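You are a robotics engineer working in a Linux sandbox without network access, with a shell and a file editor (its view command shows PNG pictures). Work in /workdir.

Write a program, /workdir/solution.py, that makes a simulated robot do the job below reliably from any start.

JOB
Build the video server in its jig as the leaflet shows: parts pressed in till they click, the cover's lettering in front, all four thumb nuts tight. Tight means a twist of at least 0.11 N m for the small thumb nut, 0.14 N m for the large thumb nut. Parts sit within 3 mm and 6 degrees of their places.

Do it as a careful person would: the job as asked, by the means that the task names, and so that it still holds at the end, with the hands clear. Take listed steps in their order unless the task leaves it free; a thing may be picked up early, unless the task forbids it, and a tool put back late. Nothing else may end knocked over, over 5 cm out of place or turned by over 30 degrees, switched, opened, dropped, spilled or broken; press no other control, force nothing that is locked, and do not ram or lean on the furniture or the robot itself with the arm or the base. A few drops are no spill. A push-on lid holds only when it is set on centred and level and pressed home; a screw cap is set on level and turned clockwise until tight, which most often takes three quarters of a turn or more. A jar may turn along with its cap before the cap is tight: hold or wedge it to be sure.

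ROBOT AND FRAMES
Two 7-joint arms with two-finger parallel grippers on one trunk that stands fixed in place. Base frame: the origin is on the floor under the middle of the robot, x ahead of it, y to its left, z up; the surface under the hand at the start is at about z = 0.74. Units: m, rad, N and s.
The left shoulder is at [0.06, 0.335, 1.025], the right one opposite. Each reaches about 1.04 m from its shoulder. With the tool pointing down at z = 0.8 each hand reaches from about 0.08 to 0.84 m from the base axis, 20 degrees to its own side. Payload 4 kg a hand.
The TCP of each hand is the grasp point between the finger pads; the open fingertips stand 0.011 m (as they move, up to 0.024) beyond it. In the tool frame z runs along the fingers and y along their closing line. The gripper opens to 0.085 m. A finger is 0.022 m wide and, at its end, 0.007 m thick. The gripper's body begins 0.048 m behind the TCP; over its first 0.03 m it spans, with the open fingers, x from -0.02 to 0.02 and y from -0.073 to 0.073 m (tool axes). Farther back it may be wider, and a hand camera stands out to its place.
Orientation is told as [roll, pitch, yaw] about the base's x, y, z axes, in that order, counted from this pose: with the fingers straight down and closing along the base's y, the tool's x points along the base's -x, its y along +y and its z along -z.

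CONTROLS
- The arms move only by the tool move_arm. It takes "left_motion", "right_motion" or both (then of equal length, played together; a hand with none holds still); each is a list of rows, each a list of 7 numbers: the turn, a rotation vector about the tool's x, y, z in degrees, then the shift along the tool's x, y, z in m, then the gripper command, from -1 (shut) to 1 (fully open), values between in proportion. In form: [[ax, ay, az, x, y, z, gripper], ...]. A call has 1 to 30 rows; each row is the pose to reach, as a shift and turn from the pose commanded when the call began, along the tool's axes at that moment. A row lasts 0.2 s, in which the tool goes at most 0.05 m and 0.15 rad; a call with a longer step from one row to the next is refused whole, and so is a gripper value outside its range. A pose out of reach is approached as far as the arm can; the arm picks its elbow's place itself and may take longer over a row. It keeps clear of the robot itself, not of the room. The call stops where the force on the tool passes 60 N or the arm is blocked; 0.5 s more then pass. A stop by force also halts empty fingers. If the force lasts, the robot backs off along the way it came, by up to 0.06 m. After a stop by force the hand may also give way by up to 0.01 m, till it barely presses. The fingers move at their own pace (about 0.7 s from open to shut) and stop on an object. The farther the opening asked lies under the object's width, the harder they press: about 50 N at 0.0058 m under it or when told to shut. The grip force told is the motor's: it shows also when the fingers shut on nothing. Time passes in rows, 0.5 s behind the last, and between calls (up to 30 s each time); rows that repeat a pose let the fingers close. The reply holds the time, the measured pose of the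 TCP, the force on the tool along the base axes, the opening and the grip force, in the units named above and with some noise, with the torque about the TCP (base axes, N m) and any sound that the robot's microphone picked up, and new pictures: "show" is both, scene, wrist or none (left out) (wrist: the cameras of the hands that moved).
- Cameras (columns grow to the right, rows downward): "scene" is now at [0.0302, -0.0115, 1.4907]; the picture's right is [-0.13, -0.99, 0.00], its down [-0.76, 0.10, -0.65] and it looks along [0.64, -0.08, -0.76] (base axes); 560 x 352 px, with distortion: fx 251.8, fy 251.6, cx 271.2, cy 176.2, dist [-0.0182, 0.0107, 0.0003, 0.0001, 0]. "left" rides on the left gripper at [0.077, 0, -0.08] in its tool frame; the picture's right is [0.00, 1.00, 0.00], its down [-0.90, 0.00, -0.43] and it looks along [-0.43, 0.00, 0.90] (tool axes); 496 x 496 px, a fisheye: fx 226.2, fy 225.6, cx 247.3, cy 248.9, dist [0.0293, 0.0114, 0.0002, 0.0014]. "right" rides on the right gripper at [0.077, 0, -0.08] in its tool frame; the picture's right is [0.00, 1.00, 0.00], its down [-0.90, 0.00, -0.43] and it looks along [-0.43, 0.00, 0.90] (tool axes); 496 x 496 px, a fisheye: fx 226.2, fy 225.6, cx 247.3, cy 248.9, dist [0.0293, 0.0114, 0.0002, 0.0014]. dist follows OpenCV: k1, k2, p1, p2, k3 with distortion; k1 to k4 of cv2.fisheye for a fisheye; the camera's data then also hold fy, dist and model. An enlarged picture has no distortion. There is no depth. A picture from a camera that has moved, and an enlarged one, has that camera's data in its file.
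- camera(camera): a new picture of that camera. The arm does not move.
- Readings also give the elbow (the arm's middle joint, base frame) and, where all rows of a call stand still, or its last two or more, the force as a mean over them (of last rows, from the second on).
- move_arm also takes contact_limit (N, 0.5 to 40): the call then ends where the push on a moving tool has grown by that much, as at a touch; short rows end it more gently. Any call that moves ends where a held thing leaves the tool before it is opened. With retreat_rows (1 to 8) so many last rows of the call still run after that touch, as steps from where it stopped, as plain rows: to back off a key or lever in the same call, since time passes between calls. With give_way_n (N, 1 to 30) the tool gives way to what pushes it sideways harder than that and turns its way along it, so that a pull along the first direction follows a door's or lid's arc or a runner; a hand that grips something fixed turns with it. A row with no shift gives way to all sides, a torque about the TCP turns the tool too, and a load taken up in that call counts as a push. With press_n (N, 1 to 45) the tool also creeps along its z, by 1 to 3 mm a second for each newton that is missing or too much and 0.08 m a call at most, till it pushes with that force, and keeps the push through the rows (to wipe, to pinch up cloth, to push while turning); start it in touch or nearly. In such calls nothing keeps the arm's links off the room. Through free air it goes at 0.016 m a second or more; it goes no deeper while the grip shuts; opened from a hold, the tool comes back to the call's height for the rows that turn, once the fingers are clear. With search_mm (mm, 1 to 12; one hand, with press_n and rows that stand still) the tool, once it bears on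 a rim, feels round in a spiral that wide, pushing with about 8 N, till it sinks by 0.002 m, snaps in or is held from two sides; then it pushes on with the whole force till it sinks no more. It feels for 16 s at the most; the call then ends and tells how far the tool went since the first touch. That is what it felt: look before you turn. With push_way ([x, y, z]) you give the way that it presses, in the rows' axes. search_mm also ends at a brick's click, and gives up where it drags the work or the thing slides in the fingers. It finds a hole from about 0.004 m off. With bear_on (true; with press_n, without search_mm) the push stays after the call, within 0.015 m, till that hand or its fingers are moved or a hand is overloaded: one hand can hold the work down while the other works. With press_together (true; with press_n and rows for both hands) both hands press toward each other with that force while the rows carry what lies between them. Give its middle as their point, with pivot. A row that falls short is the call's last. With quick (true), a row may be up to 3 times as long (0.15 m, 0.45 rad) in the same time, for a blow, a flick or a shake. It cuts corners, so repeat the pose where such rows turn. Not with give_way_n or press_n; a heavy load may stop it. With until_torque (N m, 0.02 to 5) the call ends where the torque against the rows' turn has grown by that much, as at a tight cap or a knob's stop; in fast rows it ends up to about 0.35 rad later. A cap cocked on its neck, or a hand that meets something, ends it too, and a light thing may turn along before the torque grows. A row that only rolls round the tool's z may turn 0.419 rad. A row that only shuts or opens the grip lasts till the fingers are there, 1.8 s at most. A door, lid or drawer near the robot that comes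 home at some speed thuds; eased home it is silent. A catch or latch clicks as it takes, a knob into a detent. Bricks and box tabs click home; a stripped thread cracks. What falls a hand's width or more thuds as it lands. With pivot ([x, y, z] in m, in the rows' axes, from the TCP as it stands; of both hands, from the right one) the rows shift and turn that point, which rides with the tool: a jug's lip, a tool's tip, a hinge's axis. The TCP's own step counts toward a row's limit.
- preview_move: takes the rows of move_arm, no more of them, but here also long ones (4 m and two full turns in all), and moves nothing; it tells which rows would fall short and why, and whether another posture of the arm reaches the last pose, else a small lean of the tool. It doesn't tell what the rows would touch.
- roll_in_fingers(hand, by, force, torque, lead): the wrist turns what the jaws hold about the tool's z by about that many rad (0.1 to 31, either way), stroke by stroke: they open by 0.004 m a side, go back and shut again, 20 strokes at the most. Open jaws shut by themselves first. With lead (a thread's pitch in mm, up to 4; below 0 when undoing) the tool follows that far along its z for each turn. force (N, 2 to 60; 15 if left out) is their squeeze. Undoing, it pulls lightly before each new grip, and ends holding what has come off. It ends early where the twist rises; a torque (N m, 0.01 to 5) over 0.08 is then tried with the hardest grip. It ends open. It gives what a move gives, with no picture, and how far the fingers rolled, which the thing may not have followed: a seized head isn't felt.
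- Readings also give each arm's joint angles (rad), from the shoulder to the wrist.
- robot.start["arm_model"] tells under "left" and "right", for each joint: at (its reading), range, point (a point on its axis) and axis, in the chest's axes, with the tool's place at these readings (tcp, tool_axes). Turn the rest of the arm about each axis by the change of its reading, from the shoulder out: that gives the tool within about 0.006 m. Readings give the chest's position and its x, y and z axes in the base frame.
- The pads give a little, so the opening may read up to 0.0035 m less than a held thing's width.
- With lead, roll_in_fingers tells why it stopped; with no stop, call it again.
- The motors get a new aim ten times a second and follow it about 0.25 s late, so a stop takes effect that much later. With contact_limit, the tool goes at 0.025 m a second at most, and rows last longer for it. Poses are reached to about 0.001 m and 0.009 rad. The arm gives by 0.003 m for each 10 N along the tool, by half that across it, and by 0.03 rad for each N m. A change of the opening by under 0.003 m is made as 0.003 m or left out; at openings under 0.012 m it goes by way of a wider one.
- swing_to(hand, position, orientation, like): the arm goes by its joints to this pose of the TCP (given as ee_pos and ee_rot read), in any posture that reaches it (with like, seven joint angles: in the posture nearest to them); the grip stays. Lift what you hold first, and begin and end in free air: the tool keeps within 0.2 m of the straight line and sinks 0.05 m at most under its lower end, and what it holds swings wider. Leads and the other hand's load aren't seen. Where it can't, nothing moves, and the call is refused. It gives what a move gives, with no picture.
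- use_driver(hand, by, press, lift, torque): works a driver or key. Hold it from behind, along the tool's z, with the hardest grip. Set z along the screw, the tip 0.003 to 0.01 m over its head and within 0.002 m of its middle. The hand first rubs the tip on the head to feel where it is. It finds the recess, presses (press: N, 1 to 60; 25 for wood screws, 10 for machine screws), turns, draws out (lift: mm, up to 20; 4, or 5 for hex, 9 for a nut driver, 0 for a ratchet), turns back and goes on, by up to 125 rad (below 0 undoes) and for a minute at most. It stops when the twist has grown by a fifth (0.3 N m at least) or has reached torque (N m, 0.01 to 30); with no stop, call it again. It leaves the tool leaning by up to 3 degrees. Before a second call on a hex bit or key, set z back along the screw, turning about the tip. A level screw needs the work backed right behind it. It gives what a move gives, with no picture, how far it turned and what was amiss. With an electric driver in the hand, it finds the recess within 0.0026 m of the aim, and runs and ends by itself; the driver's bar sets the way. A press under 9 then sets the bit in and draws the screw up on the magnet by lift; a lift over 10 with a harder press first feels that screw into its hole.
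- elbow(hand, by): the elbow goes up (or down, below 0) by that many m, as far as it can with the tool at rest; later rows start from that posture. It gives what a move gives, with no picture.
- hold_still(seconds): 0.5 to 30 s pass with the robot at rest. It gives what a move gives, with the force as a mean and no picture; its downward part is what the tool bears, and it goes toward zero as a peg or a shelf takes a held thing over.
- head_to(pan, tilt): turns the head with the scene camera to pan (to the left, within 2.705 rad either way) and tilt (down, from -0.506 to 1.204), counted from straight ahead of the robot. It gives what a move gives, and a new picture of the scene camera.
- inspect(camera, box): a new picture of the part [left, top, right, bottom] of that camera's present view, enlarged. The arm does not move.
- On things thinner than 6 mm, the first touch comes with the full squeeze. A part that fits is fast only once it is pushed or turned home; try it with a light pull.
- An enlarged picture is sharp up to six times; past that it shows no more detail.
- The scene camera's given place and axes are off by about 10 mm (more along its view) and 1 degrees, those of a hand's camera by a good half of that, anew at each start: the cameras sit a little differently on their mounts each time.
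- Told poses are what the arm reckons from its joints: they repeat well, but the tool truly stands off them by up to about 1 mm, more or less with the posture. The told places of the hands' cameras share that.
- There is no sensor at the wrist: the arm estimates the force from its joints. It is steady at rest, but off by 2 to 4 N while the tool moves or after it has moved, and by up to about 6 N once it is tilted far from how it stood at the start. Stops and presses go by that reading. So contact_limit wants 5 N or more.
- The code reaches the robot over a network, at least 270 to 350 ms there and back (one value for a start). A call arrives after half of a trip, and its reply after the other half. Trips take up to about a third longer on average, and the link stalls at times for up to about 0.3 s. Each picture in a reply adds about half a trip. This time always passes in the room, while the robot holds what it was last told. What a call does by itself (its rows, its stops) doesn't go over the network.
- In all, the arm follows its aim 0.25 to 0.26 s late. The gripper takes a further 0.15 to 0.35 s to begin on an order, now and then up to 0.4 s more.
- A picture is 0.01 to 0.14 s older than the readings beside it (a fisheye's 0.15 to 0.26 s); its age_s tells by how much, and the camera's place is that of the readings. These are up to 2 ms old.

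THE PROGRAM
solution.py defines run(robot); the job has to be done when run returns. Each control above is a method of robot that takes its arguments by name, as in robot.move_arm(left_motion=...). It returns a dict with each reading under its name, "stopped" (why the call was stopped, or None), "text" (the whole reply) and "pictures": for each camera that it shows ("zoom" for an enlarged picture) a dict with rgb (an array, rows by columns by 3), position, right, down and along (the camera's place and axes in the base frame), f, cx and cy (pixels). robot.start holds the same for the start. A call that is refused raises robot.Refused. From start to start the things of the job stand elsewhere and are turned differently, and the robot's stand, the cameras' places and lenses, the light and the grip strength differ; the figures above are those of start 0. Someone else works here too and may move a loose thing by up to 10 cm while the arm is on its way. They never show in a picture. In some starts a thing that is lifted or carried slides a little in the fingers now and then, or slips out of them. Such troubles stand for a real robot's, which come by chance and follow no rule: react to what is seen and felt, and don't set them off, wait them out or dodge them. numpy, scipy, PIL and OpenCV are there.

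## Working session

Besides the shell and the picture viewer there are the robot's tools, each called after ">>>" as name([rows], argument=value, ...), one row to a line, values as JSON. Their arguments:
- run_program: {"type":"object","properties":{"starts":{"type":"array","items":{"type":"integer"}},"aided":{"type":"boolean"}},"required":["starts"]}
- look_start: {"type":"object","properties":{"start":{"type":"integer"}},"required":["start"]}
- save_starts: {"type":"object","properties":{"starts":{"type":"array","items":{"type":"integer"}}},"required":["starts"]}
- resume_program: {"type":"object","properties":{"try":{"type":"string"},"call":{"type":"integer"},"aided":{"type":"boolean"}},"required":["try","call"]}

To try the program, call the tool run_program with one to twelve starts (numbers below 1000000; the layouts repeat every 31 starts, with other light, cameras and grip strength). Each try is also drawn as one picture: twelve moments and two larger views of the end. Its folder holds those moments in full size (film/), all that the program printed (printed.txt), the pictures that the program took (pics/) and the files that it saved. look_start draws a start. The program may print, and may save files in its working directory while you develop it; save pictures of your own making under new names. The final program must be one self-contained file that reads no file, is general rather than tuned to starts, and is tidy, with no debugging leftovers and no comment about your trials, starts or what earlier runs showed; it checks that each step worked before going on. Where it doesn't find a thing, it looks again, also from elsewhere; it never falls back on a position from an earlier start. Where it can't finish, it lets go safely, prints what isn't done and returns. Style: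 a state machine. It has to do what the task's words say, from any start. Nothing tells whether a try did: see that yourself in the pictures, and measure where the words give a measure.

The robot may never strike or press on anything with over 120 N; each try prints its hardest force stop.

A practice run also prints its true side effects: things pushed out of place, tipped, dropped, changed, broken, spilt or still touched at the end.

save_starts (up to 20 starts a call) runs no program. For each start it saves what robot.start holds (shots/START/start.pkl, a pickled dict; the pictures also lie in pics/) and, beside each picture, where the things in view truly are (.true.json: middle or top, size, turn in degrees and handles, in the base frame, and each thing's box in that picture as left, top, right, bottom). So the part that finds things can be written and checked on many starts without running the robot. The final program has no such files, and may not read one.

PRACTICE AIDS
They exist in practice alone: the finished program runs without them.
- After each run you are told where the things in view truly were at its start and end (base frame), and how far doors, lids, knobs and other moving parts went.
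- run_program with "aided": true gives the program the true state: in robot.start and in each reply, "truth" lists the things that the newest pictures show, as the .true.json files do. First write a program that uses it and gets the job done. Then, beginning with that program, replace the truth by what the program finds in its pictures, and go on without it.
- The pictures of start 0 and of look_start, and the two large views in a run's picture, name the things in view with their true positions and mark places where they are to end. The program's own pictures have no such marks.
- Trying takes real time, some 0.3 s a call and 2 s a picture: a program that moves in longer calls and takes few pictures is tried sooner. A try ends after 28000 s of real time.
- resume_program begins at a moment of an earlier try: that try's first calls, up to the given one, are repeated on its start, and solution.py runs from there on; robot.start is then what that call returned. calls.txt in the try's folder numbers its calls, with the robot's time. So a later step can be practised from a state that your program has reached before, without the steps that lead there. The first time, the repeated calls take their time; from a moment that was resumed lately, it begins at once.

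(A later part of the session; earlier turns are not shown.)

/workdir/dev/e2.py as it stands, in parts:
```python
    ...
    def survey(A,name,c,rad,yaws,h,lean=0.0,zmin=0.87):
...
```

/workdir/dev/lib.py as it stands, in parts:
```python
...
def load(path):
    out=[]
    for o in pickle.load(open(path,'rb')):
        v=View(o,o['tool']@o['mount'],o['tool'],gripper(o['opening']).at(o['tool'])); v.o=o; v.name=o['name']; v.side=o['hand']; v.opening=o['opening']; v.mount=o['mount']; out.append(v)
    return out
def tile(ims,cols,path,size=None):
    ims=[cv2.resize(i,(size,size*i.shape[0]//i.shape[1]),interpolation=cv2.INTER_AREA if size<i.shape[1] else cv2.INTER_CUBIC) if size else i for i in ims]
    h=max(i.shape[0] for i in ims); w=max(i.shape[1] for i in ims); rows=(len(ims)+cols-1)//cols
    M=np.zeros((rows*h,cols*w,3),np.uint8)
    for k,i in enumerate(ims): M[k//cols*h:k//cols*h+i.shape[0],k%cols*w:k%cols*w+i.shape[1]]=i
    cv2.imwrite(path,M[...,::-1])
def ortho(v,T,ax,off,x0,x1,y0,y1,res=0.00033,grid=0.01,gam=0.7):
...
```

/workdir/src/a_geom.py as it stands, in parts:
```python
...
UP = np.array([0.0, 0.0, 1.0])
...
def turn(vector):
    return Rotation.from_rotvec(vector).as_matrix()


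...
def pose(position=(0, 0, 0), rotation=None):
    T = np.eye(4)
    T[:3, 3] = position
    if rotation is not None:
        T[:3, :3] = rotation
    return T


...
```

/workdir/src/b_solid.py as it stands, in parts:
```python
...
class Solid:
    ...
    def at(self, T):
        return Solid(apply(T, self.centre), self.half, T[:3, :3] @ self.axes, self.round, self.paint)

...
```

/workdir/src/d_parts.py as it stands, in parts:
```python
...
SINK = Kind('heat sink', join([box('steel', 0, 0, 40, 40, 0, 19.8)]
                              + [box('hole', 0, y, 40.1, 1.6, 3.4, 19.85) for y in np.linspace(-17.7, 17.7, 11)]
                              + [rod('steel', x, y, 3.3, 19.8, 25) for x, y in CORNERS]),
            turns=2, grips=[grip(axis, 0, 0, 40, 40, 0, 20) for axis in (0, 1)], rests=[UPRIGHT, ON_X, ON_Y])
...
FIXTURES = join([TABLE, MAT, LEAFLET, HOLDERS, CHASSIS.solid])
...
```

```bash
cd /workdir; cat src/f_find.py src/k_kin.py src/m_hand.py
```

```text
# ---------------------------------------------------------------- finding models by their colours

# For each paint, ranges of tone: mean and spread of log brightness, of red against blue, and of green.
TONES = dict(
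    mat=[(5.02, -0.21, 0.02, 0.21, 0.05, 0.02), (4.6, -0.15, 0.02, 0.3, 0.07, 0.025)],
    table=[(5.19, 0.19, 0.03, 0.21, 0.05, 0.02), (4.8, 0.24, 0.04, 0.3, 0.07, 0.025)],
    green=[(4.72, -0.06, 0.30, 0.30, 0.07, 0.11), (4.43, -0.17, 0.56, 0.25, 0.08, 0.09)],
    black=[(3.7, -0.02, 0.01, 0.45, 0.12, 0.04), (4.45, 0.03, 0.0, 0.3, 0.06, 0.025)],
    hole=[(4.2, 0.01, 0.0, 0.8, 0.10, 0.03)],
    cream=[(5.09, 0.10, 0.02, 0.35, 0.06, 0.02)],
    white=[(5.2, 0.05, 0.03, 0.5, 0.07, 0.04)],
    brass=[(5.63, 0.03, 0.03, 0.2, 0.11, 0.04), (5.46, 0.55, 0.19, 0.19, 0.22, 0.05),
           (4.7, 0.85, 0.17, 0.48, 0.18, 0.04)],
    yellow=[(4.68, 1.0, 0.23, 0.37, 0.17, 0.06), (5.14, 0.79, 0.18, 0.2, 0.14, 0.04)],
    blue=[(4.65, -0.52, -0.09, 0.3, 0.14, 0.025), (5.06, -0.27, -0.05, 0.16, 0.06, 0.02)],
    teal=[(4.4, -0.3, 0.11, 0.4, 0.11, 0.04), (4.06, -0.49, 0.19, 0.38, 0.08, 0.05)],
    steel=[(4.62, 0.0, 0.02, 0.35, 0.13, 0.025), (5.42, 0.01, 0.0, 0.31, 0.06, 0.02)])
PAINTS = list(TONES)


def tone(rgb):
    red, green, blue = np.moveaxis(rgb, -1, 0)
    light = (red + green + blue) / 3 + 15
    return np.stack([np.log(light), (red - blue) / light, (green - (red + blue) / 2) / light], -1)


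def likelihood(tones, paint):
    """Log likelihood of these tones for a paint, against tones of any sort."""
    ranges = [-0.5 * np.square((tones - t[:3]) / t[3:]).sum(-1) - np.log(np.prod(t[3:]) / 0.03)
              for t in np.float32(TONES[paint])]
    return np.max(ranges, 0)


def pixel_grid(low, high, count):
    us, vs = (np.linspace(a, b, 2 * count + 1)[1::2] for a, b in zip(low, high))
    return np.stack(np.meshgrid(us, vs), -1).reshape(-1, 2)


def paints_seen(view, solid, count=62):
    """The paint that the solid shows at each cell of a coarse grid over the view."""
    piece = solid.cast(view.pose[:3, 3], view.rays(pixel_grid((0, 0), view.size, count)))[1]
    return np.where(piece < 0, 'none', solid.paint[piece]).reshape(count, count)


def colour_cast(view, seen, ground):
    """The factors that give the mat or the table its usual colour, in a view that shows mostly it there."""
    coarse = cv2.resize(view.rgb, seen.shape, interpolation=cv2.INTER_AREA)
    return np.array(COLOURS[ground]) / (np.median(coarse[seen == ground], 0) + 1)


def balanced(view, seen):
    """The picture at half size, without its camera's cast, as bright as mat and table usually are."""
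    image = np.float32(cv2.resize(view.rgb, None, fx=0.5, fy=0.5, interpolation=cv2.INTER_AREA) * view.cast)
    tones = tone(cv2.resize(image, seen.shape, interpolation=cv2.INTER_AREA))
    excess = []
    for ground in ('mat', 'table'):
        usual = tone(np.array(COLOURS[ground], float))
        excess += list(tones[(seen == ground) & (np.abs(tones[..., 1] - usual[1]) < 0.08), 0] - usual[0])
    return image * np.float32(math.exp(-np.median(excess))) if len(excess) > 60 else image


class Evidence:
    """For each paint, how much better it explains each pixel of a view than the known things do."""

    def __init__(self, view, known):
        self.view, self.known, self._edges = view, known, {}
        seen = paints_seen(view, known)
        tones = tone(balanced(view, seen))
        maps = np.stack([likelihood(tones, paint) for paint in PAINTS])

        def region(paint):
            wide = cv2.dilate(np.uint8(seen == paint), np.ones((3, 3), np.uint8))
            return cv2.resize(wide, tones.shape[1::-1], interpolation=cv2.INTER_NEAREST) > 0

        explained = np.maximum(np.max([maps[PAINTS.index(paint)] for paint in ('mat', 'table')], 0) - 3, -1.0)
        for paint in set(seen.ravel()):
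            shown = {'plain': 'steel'}.get(paint, paint)
            if shown in PAINTS:
                explained = np.where(region(paint), np.maximum(explained, maps[PAINTS.index(shown)]), explained)
        self.maps = np.tanh((maps - explained) / 3) * ~(region('hand') | region('print'))

    def edges(self, slack):
        if slack not in self._edges:
            self._edges[slack] = edge_maps(self.view, slack)
        return self._edges[slack]

    def of(self, solid):
        return self.maps[[PAINTS.index(paint) for paint in set(solid.paint) & set(PAINTS)]].max(0)

    def score(self, solid, shifts, rim):
        """Summed evidence for the solid at each of these shifts, and the area that it rests on."""
        view, eye = self.view, self.view.pose[:3, 3]
        outline = view.project(solid.corners())
        border = 0.12 * np.ptp(outline, axis=0).mean()
        low, high = outline.min(0) - border, outline.max(0) + border
        rays = view.rays(pixel_grid(low, high, 20))
        depth, piece, _ = solid.cast(eye, rays)
        inside = piece >= 0
        if not inside.any():
            return np.zeros(len(shifts)), 0.0
        around = (cv2.dilate(np.uint8(inside).reshape(20, 20), np.ones((5, 5), np.uint8)).ravel() > 0) & ~inside
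        depth[around] = depth[inside].mean()
        used = inside | around
        paints = np.array([PAINTS.index({'plain': 'steel'}.get(paint, paint)) for paint in solid.paint])
        pixels = view.project(eye + rays[used] * depth[used, None] + shifts[:, None])
        u, v = np.moveaxis(np.clip(pixels, 0, view.size - 1).astype(int) // 2, -1, 0)
        values = np.where(inside[used], self.maps[paints[piece[used]], v, u], rim[v, u]) * view.holds(pixels)
        area = np.prod(high - low) / 400 * (depth[inside].mean() / view.f) ** 2
        return values.sum(1) * area, inside.sum() * area


def scan(evidences, solid, guesses, span, step):
    """Slides each guess over its level. Returns (summed evidence, mean evidence, pose), the best first."""
    steps = np.arange(-round(span / step), round(span / step) + 1) * step
    shifts = np.stack(np.meshgrid(steps, steps, [0.0]), -1).reshape(-1, 3)
    rims = [-0.5 * np.maximum(evidence.of(solid), 0) for evidence in evidences]
    results = []
    for T in guesses:
        totals, areas = zip(*(evidence.score(solid.at(T), shifts, rim) for evidence, rim in zip(evidences, rims)))
        total = np.sum(totals, 0)
        results.append((total.max(), total.max() / (sum(areas) + 1e-9), shifted(T, shifts[total.argmax()])))
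    return sorted(results, key=lambda result: -result[0])


def edge_maps(view, slack):
    """For eight directions, how plain an edge of that direction is within slack pixels of each pixel."""
    image = view.smooth(1.0)
    across, down = (cv2.Sobel(image, cv2.CV_32F, *order, scale=0.25) for order in ((1, 0), (0, 1)))
    xx, xy, yy = (across * across).sum(2), (across * down).sum(2), (down * down).sum(2)
    power = (xx + yy) / (image.mean(2) + 25) ** 2
    strength, angle = power / (power + 0.12 ** 2), np.arctan2(2 * xy, xx - yy)
    kernel = np.ones((2 * slack + 1,) * 2, np.uint8)
    return np.stack([cv2.dilate(strength * np.maximum(np.cos(angle - k * math.pi / 4), 0) ** 2, kernel)
                     for k in range(8)])


def snap(evidences, solid, T, span, swing, step=2 * MM):
    """Slides and turns the solid a little over its level till its edges meet the most edges of the pictures."""
    steps = np.arange(-round(span / step), round(span / step) + 1) * step
    shifts = np.stack(np.meshgrid(steps, steps, [0.0]), -1).reshape(-1, 1, 3)
    middle = solid.at(T).corners().mean(0)
    count = math.ceil(swing * np.linalg.norm((solid.at(T).corners() - middle)[:, :2], axis=1).max() / step)
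    turns = [pose(middle) @ spin(a) @ pose(-middle) @ T for a in np.arange(-count, count + 1) * swing / max(count, 1)]
    totals = np.zeros((len(turns), len(shifts)))
    for evidence in evidences:
        view = evidence.view
        outline = Outline(view, solid, T, evidence.known, 8.0)
        if len(outline):
            maps = evidence.edges(round(0.5 * step * view.f / np.linalg.norm(middle - view.pose[:3, 3])))
            bins = np.round(np.arctan2(*outline.across.T[::-1]) * 8 / math.pi).astype(int) % 8
            every = slice(None, None, 1 + len(outline) // 250)
            for total, turned in zip(totals, turns):
                pixels = view.project(apply(turned, outline.points[every]) + shifts)
                u, v = np.moveaxis(np.clip(pixels + 0.5, 0, view.size - 1).astype(int), -1, 0)
                total += (maps[bins[every], v, u] * view.holds(pixels)).sum(1) * every.step
    best_turn, best_shift = np.unravel_index(totals.argmax(), totals.shape)
    return shifted(turns[best_turn], shifts[best_shift, 0])


LEVEL = (0.005, 0.005, 0.001, 0.01, 0.01, 0.1)
LOOSE = (0.005, 0.005, 0.005, 0.2, 0.2, 0.1)


def fit(views, kind, T, others, reach, spreads):
    """How large a share of the part's edges the views show, and its pose near T at which they do."""
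    middle = pose(kind.middle)

    def placed(x):
        return nudged(T @ middle, x[:6]) @ inverse(middle)

    def term(index, view):
        return (view, kind.solid, others + view.hand,
                lambda x: (shifted(view.told, x[6 + 3 * index:9 + 3 * index]), placed(x)))

    x, share = adjust([term(*pair) for pair in enumerate(views)], [*spreads] + [0.3 * MM] * 3 * len(views), reach)
    for view in views:
        view.pose = view.told
    return share, placed(x)


def level_under(known, place, radius=0.0):
    """The height of the highest known surface round this place."""
    eye = np.array([place[0], place[1], 3.0])
    ground = np.c_[pixel_grid(eye[:2] - radius, eye[:2] + radius, 15), np.full(225, place[2])]
    rays = unit(ground - eye)
    return np.max(eye[2] + rays[:, 2] * known.cast(eye, rays)[0])


def laid(kind, up, yaw, place):
    """The pose of a part that lies on this place with one of its own directions up."""
    rotation = turn(UP * yaw) @ turn(swing_between(up, UP))
    middle, lowest = rotation @ kind.middle, (kind.solid.corners() @ rotation[2]).min()
    return pose(place - np.array([middle[0], middle[1], lowest]), rotation)


def seeds(evidences, kind, count):
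    """Places where the pictures show the most of the part's colours that nothing known explains."""
    peaks = []
    for evidence in evidences:
        view, eye = evidence.view, evidence.view.pose[:3, 3]
        reach = evidence.known.cast(eye, view.pose[None, :3, 2])[0][0]
        width = max(1.5, 0.2 * kind.radius * view.f / reach)
        blurred = cv2.GaussianBlur(np.maximum(evidence.of(kind.solid[:1]), 0), (0, 0), width)
        tops = (blurred == cv2.dilate(blurred, np.ones((int(3 * width) | 1,) * 2, np.uint8))) & (blurred > 0.04)
        for v, u in zip(*np.nonzero(tops)):
            ray = view.rays([[2 * u + 0.5, 2 * v + 0.5]])
            depth = evidence.known.cast(eye, ray)[0][0]
            if depth < 1:
                peaks.append((blurred[v, u], eye + ray[0] * (depth + 0.5 * kind.size[2] / ray[0, 2])))
    places = []
    for _, place in sorted(peaks, key=lambda peak: -peak[0]):
        if all(np.linalg.norm((place - other)[:2]) > 0.7 * kind.radius for other in places):
            places.append(place)
    return places[:count]


def detect(evidences, kind, known, places):
    """Fits of the part at these places, as (merit, pose), the best first."""
    rough = []
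    for place in places:
        near = [e for e in evidences if e.view.holds(e.view.project(place), -0.3 * kind.radius * e.view.f / 0.3)]
        near = sorted(near, key=lambda e: np.linalg.norm(e.view.project(place) - e.view.size / 2))[:3]
        ground = np.r_[place[:2], level_under(known, place, 0.3 * kind.size[:2].min())]
        step = np.clip(8 * MM / kind.radius, 0.1, 0.35)
        guesses = [laid(kind, up, yaw, ground) for up in kind.rests
                   for yaw in np.arange(0, 2 * math.pi / (kind.turns if up[2] else 1), step)]
        chosen = []
        for total, _, T in scan(near, kind.solid, guesses, 0.6 * kind.radius, 0.1 * kind.radius):
            if len(chosen) < 4 and all(kind.apart(T, other)[1] > 0.6 for other in chosen):
                chosen.append(T)
                rough.append((total, near, T))
    results = []
    for _, near, T in sorted(rough, key=lambda entry: -entry[0])[:8]:
        T = snap(near, kind.solid, T, max(4 * MM, 0.12 * kind.radius), 0.15)
        share, T = fit([e.view for e in near], kind, T, known, 3 * MM, LEVEL)
        loose = fit([e.view for e in near], kind, T, known, 5 * MM, LOOSE)
        if loose[0] > share + 0.08:
            share, T = loose
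        results.append((share, scan(near, kind.solid, [T], 0, MM)[0][1], T))
    return sorted(results, key=lambda result: -result[0] - result[1])

# ---------------------------------------------------------------- reach

class Kinematics:
    """An arm as shoulder, elbow and wrist: enough to tell what it reaches."""

    SWIVELS = np.radians([20, 35, 50, 65])

    def __init__(self, start, name):
        model = start['arm_model'][name]
        chest = pose(start['chest position'], np.array(start['chest axes']).T)
        points = apply(chest, model['point'])
        axes = np.array(model['axis']) @ chest[:3, :3].T
        tool = chest @ pose(model['tcp'], np.array(model['tool_axes']).T)
        self.side = 1.0 if name == 'left' else -1.0
        self.shoulder = points[1]
        self.upper = np.linalg.norm(points[3] - points[1])
        self.fore = np.linalg.norm(points[5] - points[3])
        self.hand = np.linalg.norm(tool[:3, 3] - points[5])
        self.bend_limit = model['range'][5][1]
        self.roll_limit = model['range'][6][1]
        self.roll_sense = np.sign(axes[6] @ tool[:3, 2])
        self.roll_zero = 0.0
        self.roll_zero = model['at'][6] - self._wrist(tool, unit(points[5] - points[3])[None])[1][0]

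    def _wrist(self, T, forearms):
        hinge = np.cross(forearms, T[:3, 2])
        bend = np.arctan2(np.linalg.norm(hinge, axis=1), forearms @ T[:3, 2])
        roll = -self.roll_sense * np.arctan2(hinge @ T[:3, 1], hinge @ T[:3, 0])
        return bend, wrap(roll + self.roll_zero)

    def joints(self, T):
        """Spare reach, and the last two joints for a few places of the elbow."""
        span = T[:3, 3] - self.hand * T[:3, 2] - self.shoulder
        length = np.linalg.norm(span)
        spare = self.upper + self.fore - length
        length = min(length, self.upper + self.fore - 1e-4)
        along = unit(span)
        upward = unit(UP - along * along[2])
        outward = self.side * np.cross(upward, along)
        ahead = (self.upper ** 2 - self.fore ** 2 + length ** 2) / (2 * length)
        radius = math.sqrt(max(self.upper ** 2 - ahead ** 2, 0.0))
        elbows = ahead * along + radius * (np.outer(np.cos(self.SWIVELS), upward)
                                           + np.outer(np.sin(self.SWIVELS), outward))
        return (spare, *self._wrist(T, unit(length * along - elbows)))

    def margin(self, T):
        """Above 0 where the pose is in reach, 1 where it is reached with ease."""
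        spare, bend, roll = self.joints(T)
        wrist = np.minimum.reduce([(self.bend_limit - 0.08 - bend) / 0.3, (bend - 0.3) / 0.3,
                                   (self.roll_limit - 0.12 - np.abs(roll)) / 0.4])
        return min((spare - 0.008) / 0.03, (0.47 - spare) / 0.05, np.sort(wrist)[-2], 1.0)

    def roll(self, T):
        return self.joints(T)[2][1]


# ---------------------------------------------------------------- a hand and its camera

FULL_OPENING = 0.085


class Trouble(Exception):
    """A step did not work out; the state machine decides where to go on."""


class Hand:
    def __init__(self, robot, name):
        self.robot, self.name = robot, name
        self.kinematics = Kinematics(robot.start, name)
        self.reply = robot.start
        self.lens = robot.start['pictures'][name]
        self.told_mount = inverse(self.pose) @ camera_pose(self.lens)
        self.mount = self.told_mount.copy()
        self.asked = FULL_OPENING

    @property
    def pose(self):
        rotation = Rotation.from_euler('xyz', self.reply[self.name + '_ee_rot']).as_matrix()
        return pose(self.reply[self.name + '_ee_pos'], rotation @ TOOL_DOWN)

    @property
    def opening(self):
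        return self.reply[self.name + '_width']

    @property
    def force(self):
        return np.array(self.reply.get(self.name + '_mean force', self.reply[self.name + '_wrist_force']))

    def send(self, poses, **options):
        """One call of move_arm through these poses, counted from where the tool stands."""
        home = inverse(self.pose)
        grip = float(np.clip(2 * self.asked / FULL_OPENING - 1, -1, 1))
        rows = [[*np.degrees(turn_of(home @ T)).tolist(), *(home @ T)[:3, 3].tolist(), grip] for T in poses]
        self.reply = self.robot.move_arm(**{self.name + '_motion': rows}, **options)
        return self.reply

    def line(self, start, goal, roll, step, swing):
        """Poses along a straight line, turning the way that the last joint has room for."""
        (yaw0, lean0), (yaw1, lean1) = yaw_and_lean(start), yaw_and_lean(goal)
        yaw = wrap(yaw1 - yaw0)
        wanted = self.kinematics.roll_sense * (roll - self.kinematics.roll(goal))
        if gap(start, goal)[1] > 0.2:
            yaw += 2 * math.pi * round((wanted - yaw) / (2 * math.pi))
        shift = goal[:3, 3] - start[:3, 3]
        count = max(1, math.ceil(np.linalg.norm(shift) / step),
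                    math.ceil(math.hypot(abs(yaw), np.linalg.norm(lean1 - lean0)) / swing))
        shares = np.arange(1, count + 1) / count
        return [pose(start[:3, 3] + s * shift, tool_rotation(yaw0 + s * yaw, lean0 + s * (lean1 - lean0)))
                for s in shares]

    def move(self, *goals, step=0.04, swing=0.125, **options):
        """Straight lines through the goals. Returns False if the tool was stopped on the way."""
        path, start, roll = [], self.pose, self.reply[self.name + '_joint angles'][6]
        for goal in goals:
            path += self.line(start, goal, roll, step, swing)
            start, roll = goal, self.kinematics.roll(goal)
        while path:
            count = math.ceil(len(path) / math.ceil(len(path) / 24))
            reply = self.send(path[:count], **options)
            distance, angle = gap(self.pose, path[count - 1])
            if reply['stopped'] or distance > 0.006 or angle > 0.02:
                return False
            path = path[count:]
        return True

    def set_opening(self, opening):
        self.asked = opening
        self.send([self.pose])

    def look(self, points, border=0.1):
        """An enlarged picture of the part of the camera's view in which these points lie."""
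        local = apply(inverse(self.pose @ self.mount), points)
        radius = np.hypot(local[:, 0], local[:, 1]) + 1e-9
        angle = np.minimum(np.arctan2(radius, local[:, 2]), 0.95)
        angle = angle * np.polyval([*self.lens['dist'][::-1], 1.0], angle ** 2)
        pixels = self.lens['f'] * local[:, :2] * (angle / radius)[:, None] + [self.lens['cx'], self.lens['cy']]
        middle = (pixels.min(0) + pixels.max(0)) / 2
        size = self.lens['rgb'].shape[0]
        half = int(np.clip(np.ptp(pixels, axis=0).max() * (0.5 + border), 42, 0.36 * size))
        u, v = np.clip(middle, half + 0.08 * size, 0.92 * size - half).astype(int).tolist()
        reply = self.robot.inspect(camera=self.name, box=[u - half, v - half, u + half, v + half])
        data = reply['pictures']['zoom']
        tool = camera_pose(data) @ inverse(self.told_mount)
        return View(data, tool @ self.mount, tool, gripper(self.opening).at(tool))
```

```bash
cd /workdir; cat dev/lib.py dev/c1.py dev/e3.py dev/d1.py dev/d2.py dev/t.py; cat dev/g2.py
```

```text
import pickle,glob,sys,os,time
_ns=globals()
for _f in sorted(glob.glob('/workdir/src/*.py')): exec(compile(open(_f).read(),_f,'exec'),_ns)
np.set_printoptions(precision=4,suppress=True,linewidth=200)
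def load(path):
    out=[]
    for o in pickle.load(open(path,'rb')):
        v=View(o,o['tool']@o['mount'],o['tool'],gripper(o['opening']).at(o['tool'])); v.o=o; v.name=o['name']; v.side=o['hand']; v.opening=o['opening']; v.mount=o['mount']; out.append(v)
    return out
def tile(ims,cols,path,size=None):
    ims=[cv2.resize(i,(size,size*i.shape[0]//i.shape[1]),interpolation=cv2.INTER_AREA if size<i.shape[1] else cv2.INTER_CUBIC) if size else i for i in ims]
    h=max(i.shape[0] for i in ims); w=max(i.shape[1] for i in ims); rows=(len(ims)+cols-1)//cols
    M=np.zeros((rows*h,cols*w,3),np.uint8)
    for k,i in enumerate(ims): M[k//cols*h:k//cols*h+i.shape[0],k%cols*w:k%cols*w+i.shape[1]]=i
    cv2.imwrite(path,M[...,::-1])
def ortho(v,T,ax,off,x0,x1,y0,y1,res=0.00033,grid=0.01,gam=0.7):
    xs=np.arange(x0,x1,res); ys=np.arange(y0,y1,res); X,Y=np.meshgrid(xs,ys)
    P=np.zeros(X.shape+(3,)); P[...,ax[0]]=X; P[...,ax[1]]=Y; P[...,3-ax[0]-ax[1]]=off
    uv=v.project(apply(T,P)).astype(np.float32)
    im=cv2.remap(v.rgb,uv[...,0],uv[...,1],cv2.INTER_CUBIC)
    im=(255*(im/255.)**gam).astype(np.uint8)
    for x in np.arange(np.ceil(x0/grid)*grid,x1-res,grid):
        u=int(round((x-x0)/res)); im[::6,u]=(255,0,0); cv2.putText(im,f'{x*1000:.0f}',(u+2,12),0,0.35,(255,0,0),1)
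    for y in np.arange(np.ceil(y0/grid)*grid,y1-res,grid):
        u=int(round((y-y0)/res)); im[u,::6]=(255,0,0); cv2.putText(im,f'{y*1000:.0f}',(2,u-2),0,0.35,(255,0,0),1)
    return im
def overlay(v,items,others=None,k=1.5,gam=0.7,spacing=5):
    im=cv2.resize((255*(v.rgb/255.)**gam).astype(np.uint8),None,fx=k,fy=k,interpolation=cv2.INTER_CUBIC)
    for j,(s,T) in enumerate(items):
        oth=[b.at(U) for i,(b,U) in enumerate(items) if i!=j]+([others] if others is not None else [])
        o=Outline(v,s,T,join(oth) if oth else None,spacing)
        for p in o.pixels:
            q=np.round(((p+0.5)*k-0.5)*16).astype(int); cv2.circle(im,(int(q[0]),int(q[1])),12,(255,0,0) if j%2==0 else (255,0,255),-1,cv2.LINE_AA,4)
    return im
def geofit(views,build,par,T0,free,cal=None,reach=0.003,others=None,sig=1.0,pose_spread=(.01,.01,.01,.05,.05,.1),jit=0.0003,calfree=False,verbose=True):
    """fit geometry parameters (dict, mm), the pose and per-view jitter"""
    par=dict(par); n=len(views); names=list(free)
    D=np.eye(4) if cal is None else cal
    sp=np.r_[pose_spread,[0.01]*6 if calfree else [1e-7]*6,[jit]*(3*n)]
    def mk(i): 
        v=views[i]
        return lambda x:(shifted(v.tool@v.mount@nudged(D,x[6:12]),x[12+3*i:15+3*i]),nudged(T0,x[:6]))
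    pl=[mk(i) for i in range(n)]
    x,sc=adjust([(v,build(**par),others,p) for v,p in zip(views,pl)],sp,reach)
    p0=dict(par)
    seen=lambda p,x:(lambda c,T:inverse(c)@T)(*p(x))
    for width in [1.2,0.8,0.8,0.6,0.5,0.4,0.4] if names else []:
        S=build(**par); dS=[build(**{**par,k:par[k]+0.01}) for k in names]
        O=[]
        for v,p in zip(views,pl):
            v.pose,T=p(x); scale=v.f/np.linalg.norm(T[:3,3]-v.pose[:3,3])
            o=Outline(v,S,T,others,4); o.search(seen(p,x),max(4,1.3*width*MM*scale)); 
            loc=np.einsum('ni,nij->nj',o.points-S.centre[o.owners],S.axes[o.owners])/S.half[o.owners]
            o.dp=np.stack([(d.centre[o.owners]+np.einsum('nij,nj->ni',d.axes[o.owners],loc*d.half[o.owners])-o.points)/0.01 for d in dS],2)
            O.append((o,p,max(0.9,0.5*width*MM*scale)))
        for it in range(4):
            g=np.array([par[k]-p0[k] for k in names])
            A=np.diag(1/np.r_[sp,[sig]*len(names)]**2); b=-A@np.r_[x,g]
            for o,p,spread in O:
                now=seen(p,x); ap,tr,_=o.misfit(now,spread)
                ch=np.stack([offset(seen(p,x+st),now) for st in np.eye(len(x))*1e-6],1)/1e-6
                sl=o.slopes(now); J=np.c_[sl@ch,np.einsum('ni,nik->nk',sl[:,:3]@now[:3,:3],o.dp)]
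                A+=J.T@(J*tr[:,None]); b+=J.T@(tr*ap)
            d=np.linalg.solve(A,b); x=x+d[:len(x)]
            for k,e in zip(names,d[len(x):]): par[k]+=e
            for o,p,_ in O: o.points=o.points+o.dp@d[len(x):]
        sc=np.concatenate([o.misfit(seen(p,x),1.3*s)[2] for o,p,s in O]).mean()
    for v,p in zip(views,pl): v.pose=p(x)[0]
    T=nudged(T0,x[:6])
    if verbose:
        print('score',round(sc,3),'pos',T[:3,3],'rot',np.degrees(turn_of(T)),'jit',np.round(np.abs(x[12:]).max()*1000,2))
        print({k:round(float(par[k]),2) for k in names})
    return par,T,nudged(D,x[6:12]),x
def load10(s):
    cal=pickle.load(open('/workdir/dev/cal10.pkl','rb')); V=load(f'/workdir/runs/010_start{s}/survey.pkl')
    for v in V: v.pose=v.told=v.tool@cal[s,v.side][0]
    C=cal[s,'right'][1]
    for h in ('left','right'):
        cast=np.median([colour_cast(v,paints_seen(v,FIXTURES.at(C)+v.hand),'mat') for v in V if v.side==h and v.name=='cal'],0)
        for v in V:
            if v.side==h: v.cast=cast
    return V,C
from lib import *
from scipy.optimize import least_squares
def solve_mount(sights,mount,C):
    def res(x):
        M,T=mount@nudged(np.eye(4),x[:6]),nudged(C,x[6:])
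        r=[offset(inverse(tool@M)@T,seen)/[3e-4,3e-4,6e-4,.003,.003,.002] for tool,seen in sights]
        return np.concatenate(r+[x/[.008,.008,.008,.012,.012,.012,.05,.05,.02,.002,.002,.1]])
    s=least_squares(res,np.zeros(12),loss='soft_l1',f_scale=2,x_scale=1e-3)
    return mount@nudged(np.eye(4),s.x[:6]),nudged(C,s.x[6:]),res(s.x)[:-12].reshape(-1,6)
if __name__=='__main__':
  cal={}; ims=[]
  for s in (0,1,3,4,5,8,10,12,16,18):
    V=load(f'runs/010_start{s}/survey.pkl')
    t=[t for t in V[0].o['truth'] if t['name']=='server chassis'][0]
    C0=pose([*t['centre'][:2],0.748])
    for h in ('right','left'):
        t0=time.time(); M=V[1].mount; C=C0
        for span in (0.03,0.008,0.003):
          sights=[]; sc=[]
          for v in V:
            if v.name!='cal' or v.hand!=h: continue
            v.pose=cam=v.tool@M
            ground=(MAT+TABLE).at(C); hand=gripper(v.opening).at(v.tool)
            E=Evidence(v,ground+hand)
            mean=0; T=snap([E],CHASSIS.solid,C,span,span*1.6,0.003 if span>.01 else .002)
            x,score=adjust([(v,CHASSIS.solid,ground+hand,lambda x:(cam,nudged(T,x)))],[.005,.005,.012,.02,.02,.03],min(0.008,span*.6))
            sights.append((v.tool,inverse(cam)@nudged(T,x))); sc.append((round(mean,2),round(score,2)))
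          M,C,r=solve_mount(sights,V[1].mount,C)
        cal[s,h]=(M,C)
        print(s,h,np.round(offset(C,C0)*1000,1),np.round(offset(inverse(V[1].mount)@M,np.eye(4))*1000,1),'res',np.round(np.sqrt((r**2).mean(0)),1),[b for a,b in sc],round(time.time()-t0,1))
  pickle.dump(cal,open('dev/cal10.pkl','wb'))
  if ims: tile(ims[:12],4,'v/a.png',400)
import pickle
SIGHT = np.array([-math.sin(0.27), 0, math.cos(0.27)])
def cube(c,r): return np.array(c)+np.array(r)*np.array([[1,0,0],[-1,0,0],[0,1,0],[0,-1,0],[0,0,1],[0,0,-1.]])
def vantage(A,point,distance,R):
    return pose(np.array(point)-R@(A.mount[:3,3]+distance*SIGHT),R)
def run(robot):
    R=Hand(robot,'right'); L=Hand(robot,'left')
    T={}
    for t in robot.start['truth']: T.setdefault(t['name'],t)
    c=np.array(T['server chassis']['centre'])*[1,1,0]+[0,0,0.748]
    out=[]; truth={}
    def rec(name,A,v):
        for t in A.reply.get('truth',[]): truth[(t['name'],tuple(t['centre']))]=t
        out.append(dict(name=name,hand=A.name,rgb=v.rgb,f=v.f,cx=v.centre[0],cy=v.centre[1],tool=v.tool,mount=A.told_mount,opening=v.opening,truth=list(truth.values()) or robot.start['truth']))
    for t in robot.start['truth']: truth[(t['name'],tuple(t['centre']))]=t
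    rec('wide',R,R.look(cube([0.65,0,0.75],[0.35,0.55,0]),0))
    park=lambda A: pose([0.36,0.36*A.kinematics.side,1.03],tool_rotation(A.kinematics.side*1.2))
    L.move(park(L))
    for A in (R,L):
        s=A.kinematics.side
        out_=unit((c-A.kinematics.shoulder)*[1,1,0]); b=math.atan2(out_[1],out_[0])
        for k,(yaw,lean) in enumerate([(0,0),(1.57,0),(3.14,0),(-1.57,0),(0,0.4),(1.57,0.4)]):
            Rt=tool_rotation(b+s*yaw+0.3*s,np.cross(out_,UP)*lean)
            P=vantage(A,c,0.25 if not lean else 0.29,Rt)
            m=A.kinematics.margin(P)
            ok=A.move(P)
            print(A.name,k,round(m,2),ok,P[:3,3].round(3),round(A.kinematics.roll(P),2))
            rec('cal',A,A.look(cube(c,[0.08,0.125,0.0]),0.02))
        for x,y in ((0.16,0.09),(0.16,0.29),(0,0.31),(0.01,0.17)):
            p=c+[x,y*s,0]; o=unit((p-A.kinematics.shoulder)*[1,1,0])
            P=vantage(A,p,0.31,tool_rotation(math.pi,np.array([0,-1,0])*0.27))
            ok=A.move(P); print(A.name,x,y,round(A.kinematics.margin(P),2),ok)
            rec('survey',A,A.look(cube(p,[0.13,0.13,0]),0.0))
        A.move(park(A))
    pickle.dump(out,open('survey.pkl','wb'))
from lib import *
ORDER=[COVER,BOARD,CAGE,DISK,DISK,POWER,CARD,FAN,SINK,MEMORY,SMALL_NUT,SMALL_NUT,LARGE_NUT,LARGE_NUT]
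starts=[int(a) for a in sys.argv[1:]] or (0,1,3,4,5,8,10,12,16,18)
found={}; ims=[]
for s in starts:
    V,C=load10(s); S=[v for v in V if v.name=='survey']; truth=V[-1].o['truth']
    known=FIXTURES.at(C); t0=time.time(); line=[]; found[s]=[]
    for kind in ORDER:
        t1=time.time()
        E=[Evidence(v,known+v.hand) for v in S]
        P=seeds(E,kind,4)
        R=detect(E,kind,known,P)
        def err(T): return min(np.linalg.norm(apply(T,kind.middle)-t['centre']) for t in truth if t['name']==kind.name)*1000
        if not R: print(s,kind.name,'NONE'); continue
        sh,co,T=R[0]
        false=[(a,b) for a,b,U in R if err(U)>6]
        tr=min((t for t in truth if t['name']==kind.name),key=lambda t:np.linalg.norm(apply(T,kind.middle)-t['centre']))
        tilt=np.degrees(np.arccos(T[2,2]))
        bad=err(T)>3.5 or min(abs(tilt-tr['tilt']),abs(180-tilt-tr['tilt']))>5
        line.append(f"{kind.name.split()[-1][:5]} {sh:.2f}/{co:.2f}"+(f"({false[0][0]:.2f}/{false[0][1]:.2f})" if false else '')+(f" !!{err(T):.0f}mm {tilt:.0f}/{tr['tilt']}" if bad else ''))
        if bad:
            v=min(S,key=lambda v:np.linalg.norm(v.project(np.array(tr['centre']))-248)); ims.append(overlay(v,[(kind.solid,T)],k=1))
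        else: found[s].append((kind.name,T))
        if err(T)<8: known=known+kind.solid.at(T)
    print(s,round(time.time()-t0),'s',' | '.join(line),flush=True)
if ims: tile(ims[:12],4,f'v/a{starts[0]}.png',400)
from lib import *
KINDS={k.name:k for k in (COVER,BOARD,CAGE,DISK,POWER,CARD,FAN,SINK,MEMORY,SMALL_NUT,LARGE_NUT)}
def true_pose(t,flip=0):
    """candidates"""
    k=KINDS[t['name']]; yaw=np.radians(t['yaw'])
    if t['tilt']<30: Rs=[turn(UP*(yaw+np.pi/2))]
    else:
        Rs=[turn(UP*(yaw+a))@turn([0,np.radians(tl),0])@turn(UP*np.pi/2) for a in (0,np.pi) for tl in {t['tilt'],180-t['tilt']}]
    return [pose(np.array(t['centre'])-R@k.middle,R) for R in Rs]
if __name__=='__main__':
  GT={}
  for s in (0,1,3,4,5,8,10,12,16,18):
    V,C=load10(s); S=[v for v in V if v.name=='survey']; known=FIXTURES.at(C); GT[s]=[]; line=[]
    for t in V[-1].o['truth']:
        if t['name'] not in KINDS: continue
        k=KINDS[t['name']]; c=np.array(t['centre'])
        near=sorted([v for v in S if v.holds(v.project(c),-40)],key=lambda v:np.linalg.norm(v.project(c)-248))[:3]
        T,sh=max((fit(near,k,T,known,0.004 if t['tilt'] else 0.002,*([(.003,.003,.001,.01,.01,.05)] if t['tilt']%90==0 else [])) for T in true_pose(t)),key=lambda r:r[1])
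        GT[s].append((k.name,T)) if sh>0.4 else 0; line.append(f"{k.name.split()[-1][:5]} {sh:.2f} {np.linalg.norm(apply(T,k.middle)-c)*1000:.1f} {np.degrees(np.arccos(T[2,2]))-t['tilt']:.0f}")
    print(s,' | '.join(line))
  pickle.dump(GT,open('dev/gt10.pkl','wb'))
from lib import *
V=load('runs/009_start19/survey.pkl'); D=np.load('dev/D19r2.npy'); ims=[]
for v in V: v.pose=v.told=v.tool@v.mount@D
K=FIXTURES.at(pose([0.58,-0.07,0.748]))
sh,T=fit(V[16:20],SINK,pose([0.78,-0.139,0.748],turn(UP*np.radians(-13))),K,0.0012,LEVEL); print(sh,T[:3,3])
ims+=[V[16].rgb,V[17].rgb,overlay(V[17],[(SINK.solid,T)],k=1,spacing=6),V[28].rgb,V[32].rgb,V[21].rgb]
tile(ims,3,'v/a.png',560)
from g1 import *
MAT=box('mat',655,-70,310,740,740,748)
D=np.load('dev/D19r.npy'); v=V[0]
D=inverse(v.tool@v.mount)@shifted(v.tool@v.mount@D,[0,0,-0.0053])
def chassis(bt=2,lw=109,ll=209,lt=2.4,lh=8,sd=9.5,sh=9.5,td=4.4,th=21,pd=7.2,py=100,ph=86.5,tip=5,top=98,r1=-35,r2=-91,rw=2,rl=60,rh=6,jw=123,jl=223,jt=4.4,jh=2,rod_=rod):
    return join([box('plain',0,0,120,220,-3,bt),frame('steel',0,0,lw,ll,lt,bt,lh),frame('cream',0,0,jw,jl,jt,-5,jh)]+
      [rod('brass',a,b,sd,bt,sh) for a,b in((-42,25),(-38,-10),(-8,-8),(-4,35),(8,76),(38,80),(-32,70),(32,-6))]+
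      [rod('steel',a,b,td,sh,th) for a,b in((-32,70),(32,-6))]+[rod('steel',0,s*py,pd,bt,ph)+rod('steel',0,s*py,tip,ph,top) for s in(-1,1)]+[box('steel',0,r,rl,rw,bt,rh) for r in(r1,r2)])
p=dflt(board); p.update(pt=1.6,dy=-14,dl=68.7,dh=8.1,ny=-43,nw=36.7,nl=6.6,nh=8.1,ph=6.6,ch=8,ct=3.5,ox=42,ow=16,oh=15.6,h1y=35,chip=2.4,c1x=-44,c1y=48,c2x=-18,c2y=48,c3x=-32,c3y=0)
pb=p
pc=dflt(chassis); del pc['rod_']
sp=np.r_[[.003,.003,1e-5,1e-4,1e-4,.02]*2,[.01]*6,[.0004]*48]
pl=lambda i,k,T0:(lambda x:(shifted(V[i].tool@V[i].mount@nudged(D,x[12:18]),x[18+3*i:21+3*i]),nudged(T0,x[k:k+6])))
ch=chassis(**pc); ch=ch[(ch.paint=='brass')|(ch.paint=='plain')]
C=pose([0.58,-0.07,0.748]); B=pose([0.73,-0.04,0.758])
x,sc=adjust([(V[i],ch,MAT,pl(i,0,C)) for i in range(12)]+[(V[i],board(**pb),MAT,pl(i,6,B)) for i in range(12,16)],sp,0.004)
print(sc,x[:12]*1000,'\n',x[18:].reshape(-1,3).T*1000); D=nudged(D,x[12:18]); print(offset(D,np.eye(4))); np.save('dev/D19r2.npy',D)
for it in range(2):
    pc,T,_,x=geofit(V[:12],chassis,pc,C,[k for k in pc if k!='py'],D,pose_spread=(.01,.01,1e-5,.003,.003,.1),sig=1,reach=0.0015)
ims=[]
for i,(u,v_) in ((4,(330,0)),(8,(0,230)),(8,(330,230))):
    ims.append(overlay(V[i],[(chassis(**pc),T)],k=3,spacing=7)[v_*3:v_*3+490,u*3:u*3+490])
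def sink(w=40,top=20,gap_=1.7,span=17.4,pp=16,pd=3.6,pt=25,base=3):
    ys=np.linspace(-span,span,11)
    return join([box('steel',0,0,w,w,0,top)]+[box('hole',0,y,w+.1,gap_,base,top+.05) for y in ys]+[rod('steel',a*pp,b*pp,pd,top,pt) for a in(-1,1) for b in(-1,1)])
K=dict(sig=1,pose_spread=(.01,.01,.0003,.003,.003,.1),reach=0.0015,others=MAT)
p=dflt(sink); p,T,_,x=geofit(V[16:20],sink,p,pose([0.78,-0.139,0.748],turn(UP*np.radians(-13))),list(p),D,**K)
ims+=[overlay(V[i],[(sink(**p),T)],k=1,spacing=6) for i in (16,17)]
def cage(l=107,w=52,h=30,sl=101,sw=16,sy=15,fl=2):
    wall=w/2-sy-sw/2; ew=(l-sl)/2
    return join([box('teal',0,0,l,w,0,fl),box('teal',0,0,l,2*sy-sw,fl,h)]+[box('teal',0,s*(w-wall)/2,l,wall,fl,h)+box('teal',s*(l-ew)/2,0,ew,w,fl,h) for s in(-1,1)])
p=dflt(cage); p,T,_,x=geofit(V[20:24],cage,p,pose([0.73,-0.25,0.748]),list(p),D,**K)
def disks(l=100,w=15,h=70,bl=60,hl=102,hw=17,ht=2.5,hh=6):
    return join([box('steel',0,s*30,l,w,0,h)+box('black',0,s*30,bl,w,h,h+.1)+frame('cream',0,s*30,hl,hw,ht,0,hh) for s in(-1,1)])
p=dflt(disks); p,T,_,x=geofit(V[24:28],disks,p,pose([0.735,-0.36,0.748]),list(p),D,**K)
ims+=[overlay(V[i],[(disks(**p),T)],k=1,spacing=6) for i in (25,)]
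def fan(w=40,h=10,ring=35,hub=12,hp=16,hd=4.5):
    return join([box('black',0,0,w,w,0,h),rod('hole',0,0,ring,h,h+.05),rod('cream',0,0,hub,h,h+.1)]+[rod('hole',a*hp,b*hp,hd,h,h+.05) for a in(-1,1) for b in(-1,1)])
p=dflt(fan); p,T,_,x=geofit(V[28:32],fan,p,pose([0.568,-0.351,0.748],turn(UP*np.radians(-31))),list(p),D,**K)
def nut(d=18,h=12,hd=5): return rod('steel',0,0,d,0,h)+rod('hole',0,0,hd,h,h+.05)
p=dflt(nut); p,T,_,x=geofit(V[32:34],nut,p,pose([0.617,-0.226,0.748]),list(p),D,**K)
tile(ims,3,'v/a.png')
tile([V[i].rgb for i in (36,37,40,41,46,47,50,51,52,53,55,59)],4,'v/b.png',380)
```

View /workdir/start0/pics/000_scene.png

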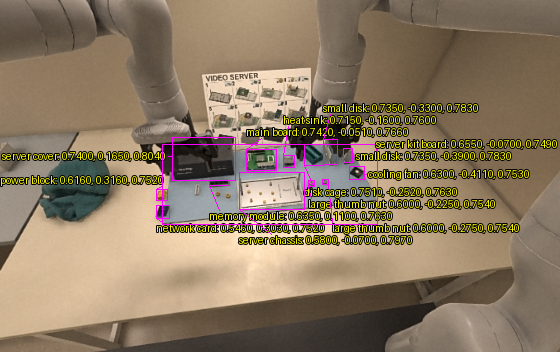

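```bash
cd /workdir; cat > dev/t.py <<'E'
from lib import *
V=load('runs/009_start19/survey.pkl'); D=np.load('dev/D19r2.npy'); ims=[]
for v in V: v.pose=v.told=v.tool@v.mount@D
K=FIXTURES.at(pose([0.58,-0.07,0.748]))
T=pose([0.78,-0.139,0.748],turn(UP*np.radians(-13)))
sh,T=fit(V[16:20],SINK,T,K,0.0012,LEVEL); print(sh,T[:3,3])
ims=[ortho(v,T,(0,1),0.0198,-.025,.025,-.025,.025,res=0.0001,grid=0.005) for v in V[16:20]]
tile(ims,2,'v/a.png')
for v in V[16:20]:
    im=ortho(v,T,(0,1),0.0198,-.01,.01,-.023,.023,res=0.0001,grid=1).astype(float).mean((1,2)); d=np.gradient(cv2.GaussianBlur(im[:,None],(0,0),1)[:,0])
    pk=[(round(-23+0.1*i,1),int(d[i])) for i in range(1,len(d)-1) if abs(d[i])>2 and abs(d[i])>=abs(d[i-1]) and abs(d[i])>abs(d[i+1])]; print(pk)
E
python3 dev/t.py; ls shots 2>/dev/null | head -30
```

```text
0.42778619119374245 [ 0.7798 -0.1389  0.7475]
[(-20.1, 11), (-18.5, -13), (-18.0, -7), (-16.9, 21), (-15.3, -18), (-13.7, 21), (-12.1, -21), (-10.5, 21), (-8.9, -22), (-7.3, 22), (-5.7, -22), (-4.1, 22), (-2.5, -23), (-0.9, 23), (0.1, 2), (0.7, -24), (2.3, 24), (3.9, -25), (5.5, 24), (7.1, -25), (8.7, 24), (10.2, -24), (11.9, 24), (13.4, -25), (15.1, 24), (16.6, -25), (18.2, 25), (19.7, -3)]
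[(-20.3, 6), (-19.1, 5), (-18.6, -23), (-17.6, -2), (-17.1, 21), (-15.9, 5), (-15.4, -23), (-14.4, -3), (-14.0, 22), (-12.7, 5), (-12.3, -23), (-11.2, -3), (-10.8, 24), (-9.5, 5), (-9.1, -25), (-8.4, -2), (-8.0, -4), (-7.6, 27), (-6.3, 5), (-5.9, -25), (-4.8, -4), (-4.4, 27), (-3.1, 5), (-2.7, -27), (-1.6, -4), (-1.2, 28), (0.1, 6), (0.5, -28), (1.2, -3), (1.6, -3), (2.0, 29), (3.2, 5), (3.7, -27), (4.8, -2), (5.2, 27), (6.4, 5), (6.9, -27), (7.6, -2), (8.5, 26), (9.6, 4), (10.1, -26), (11.7, 25), (12.8, 5), (13.3, -27), (14.9, 26), (16.0, 5), (16.5, -27), (18.1, 27), (19.2, 4), (19.7, -10)]
[(-20.0, 13), (-19.0, 10), (-18.4, -28), (-16.8, 17), (-15.8, 9), (-15.2, -29), (-13.6, 18), (-12.6, 10), (-12.0, -28), (-10.4, 17), (-9.4, 9), (-8.8, -29), (-7.1, 13), (-6.2, 9), (-5.6, -30), (-4.6, 6), (-3.9, 15), (-3.0, 9), (-2.4, -30), (-1.6, 4), (-0.7, 17), (0.2, 10), (0.8, -31), (1.3, 2), (2.5, 21), (3.4, 7), (4.0, -31), (5.7, 24), (6.6, 6), (7.2, -33), (8.9, 28), (9.9, 5), (10.4, -35), (11.5, -2), (12.1, 30), (13.1, 4), (13.6, -37), (15.3, 32), (16.3, 4), (16.8, -37), (17.4, -2), (18.5, 33), (19.5, 3), (20.0, -28)]
[(-19.6, 11), (-18.5, 4), (-18.0, -30), (-16.4, 24), (-15.3, 3), (-14.8, -31), (-13.2, 26), (-12.1, 3), (-11.6, -31), (-10.0, 27), (-8.9, 2), (-8.4, -30), (-6.8, 26), (-5.7, 2), (-5.2, -30), (-3.6, 27), (-2.0, -30), (-0.4, 27), (1.2, -30), (2.8, 28), (4.4, -30), (6.0, 30), (7.6, -32), (8.1, 2), (9.2, 31), (10.8, -32), (11.3, 2), (12.4, 33), (14.0, -33), (14.5, 2), (15.6, 34), (17.2, -32), (17.7, 2), (18.8, 33), (20.3, -10)]
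0
1
10
11
12
13
14
15
16
17
18
19
2
3
4
5
6
7
8
9
```

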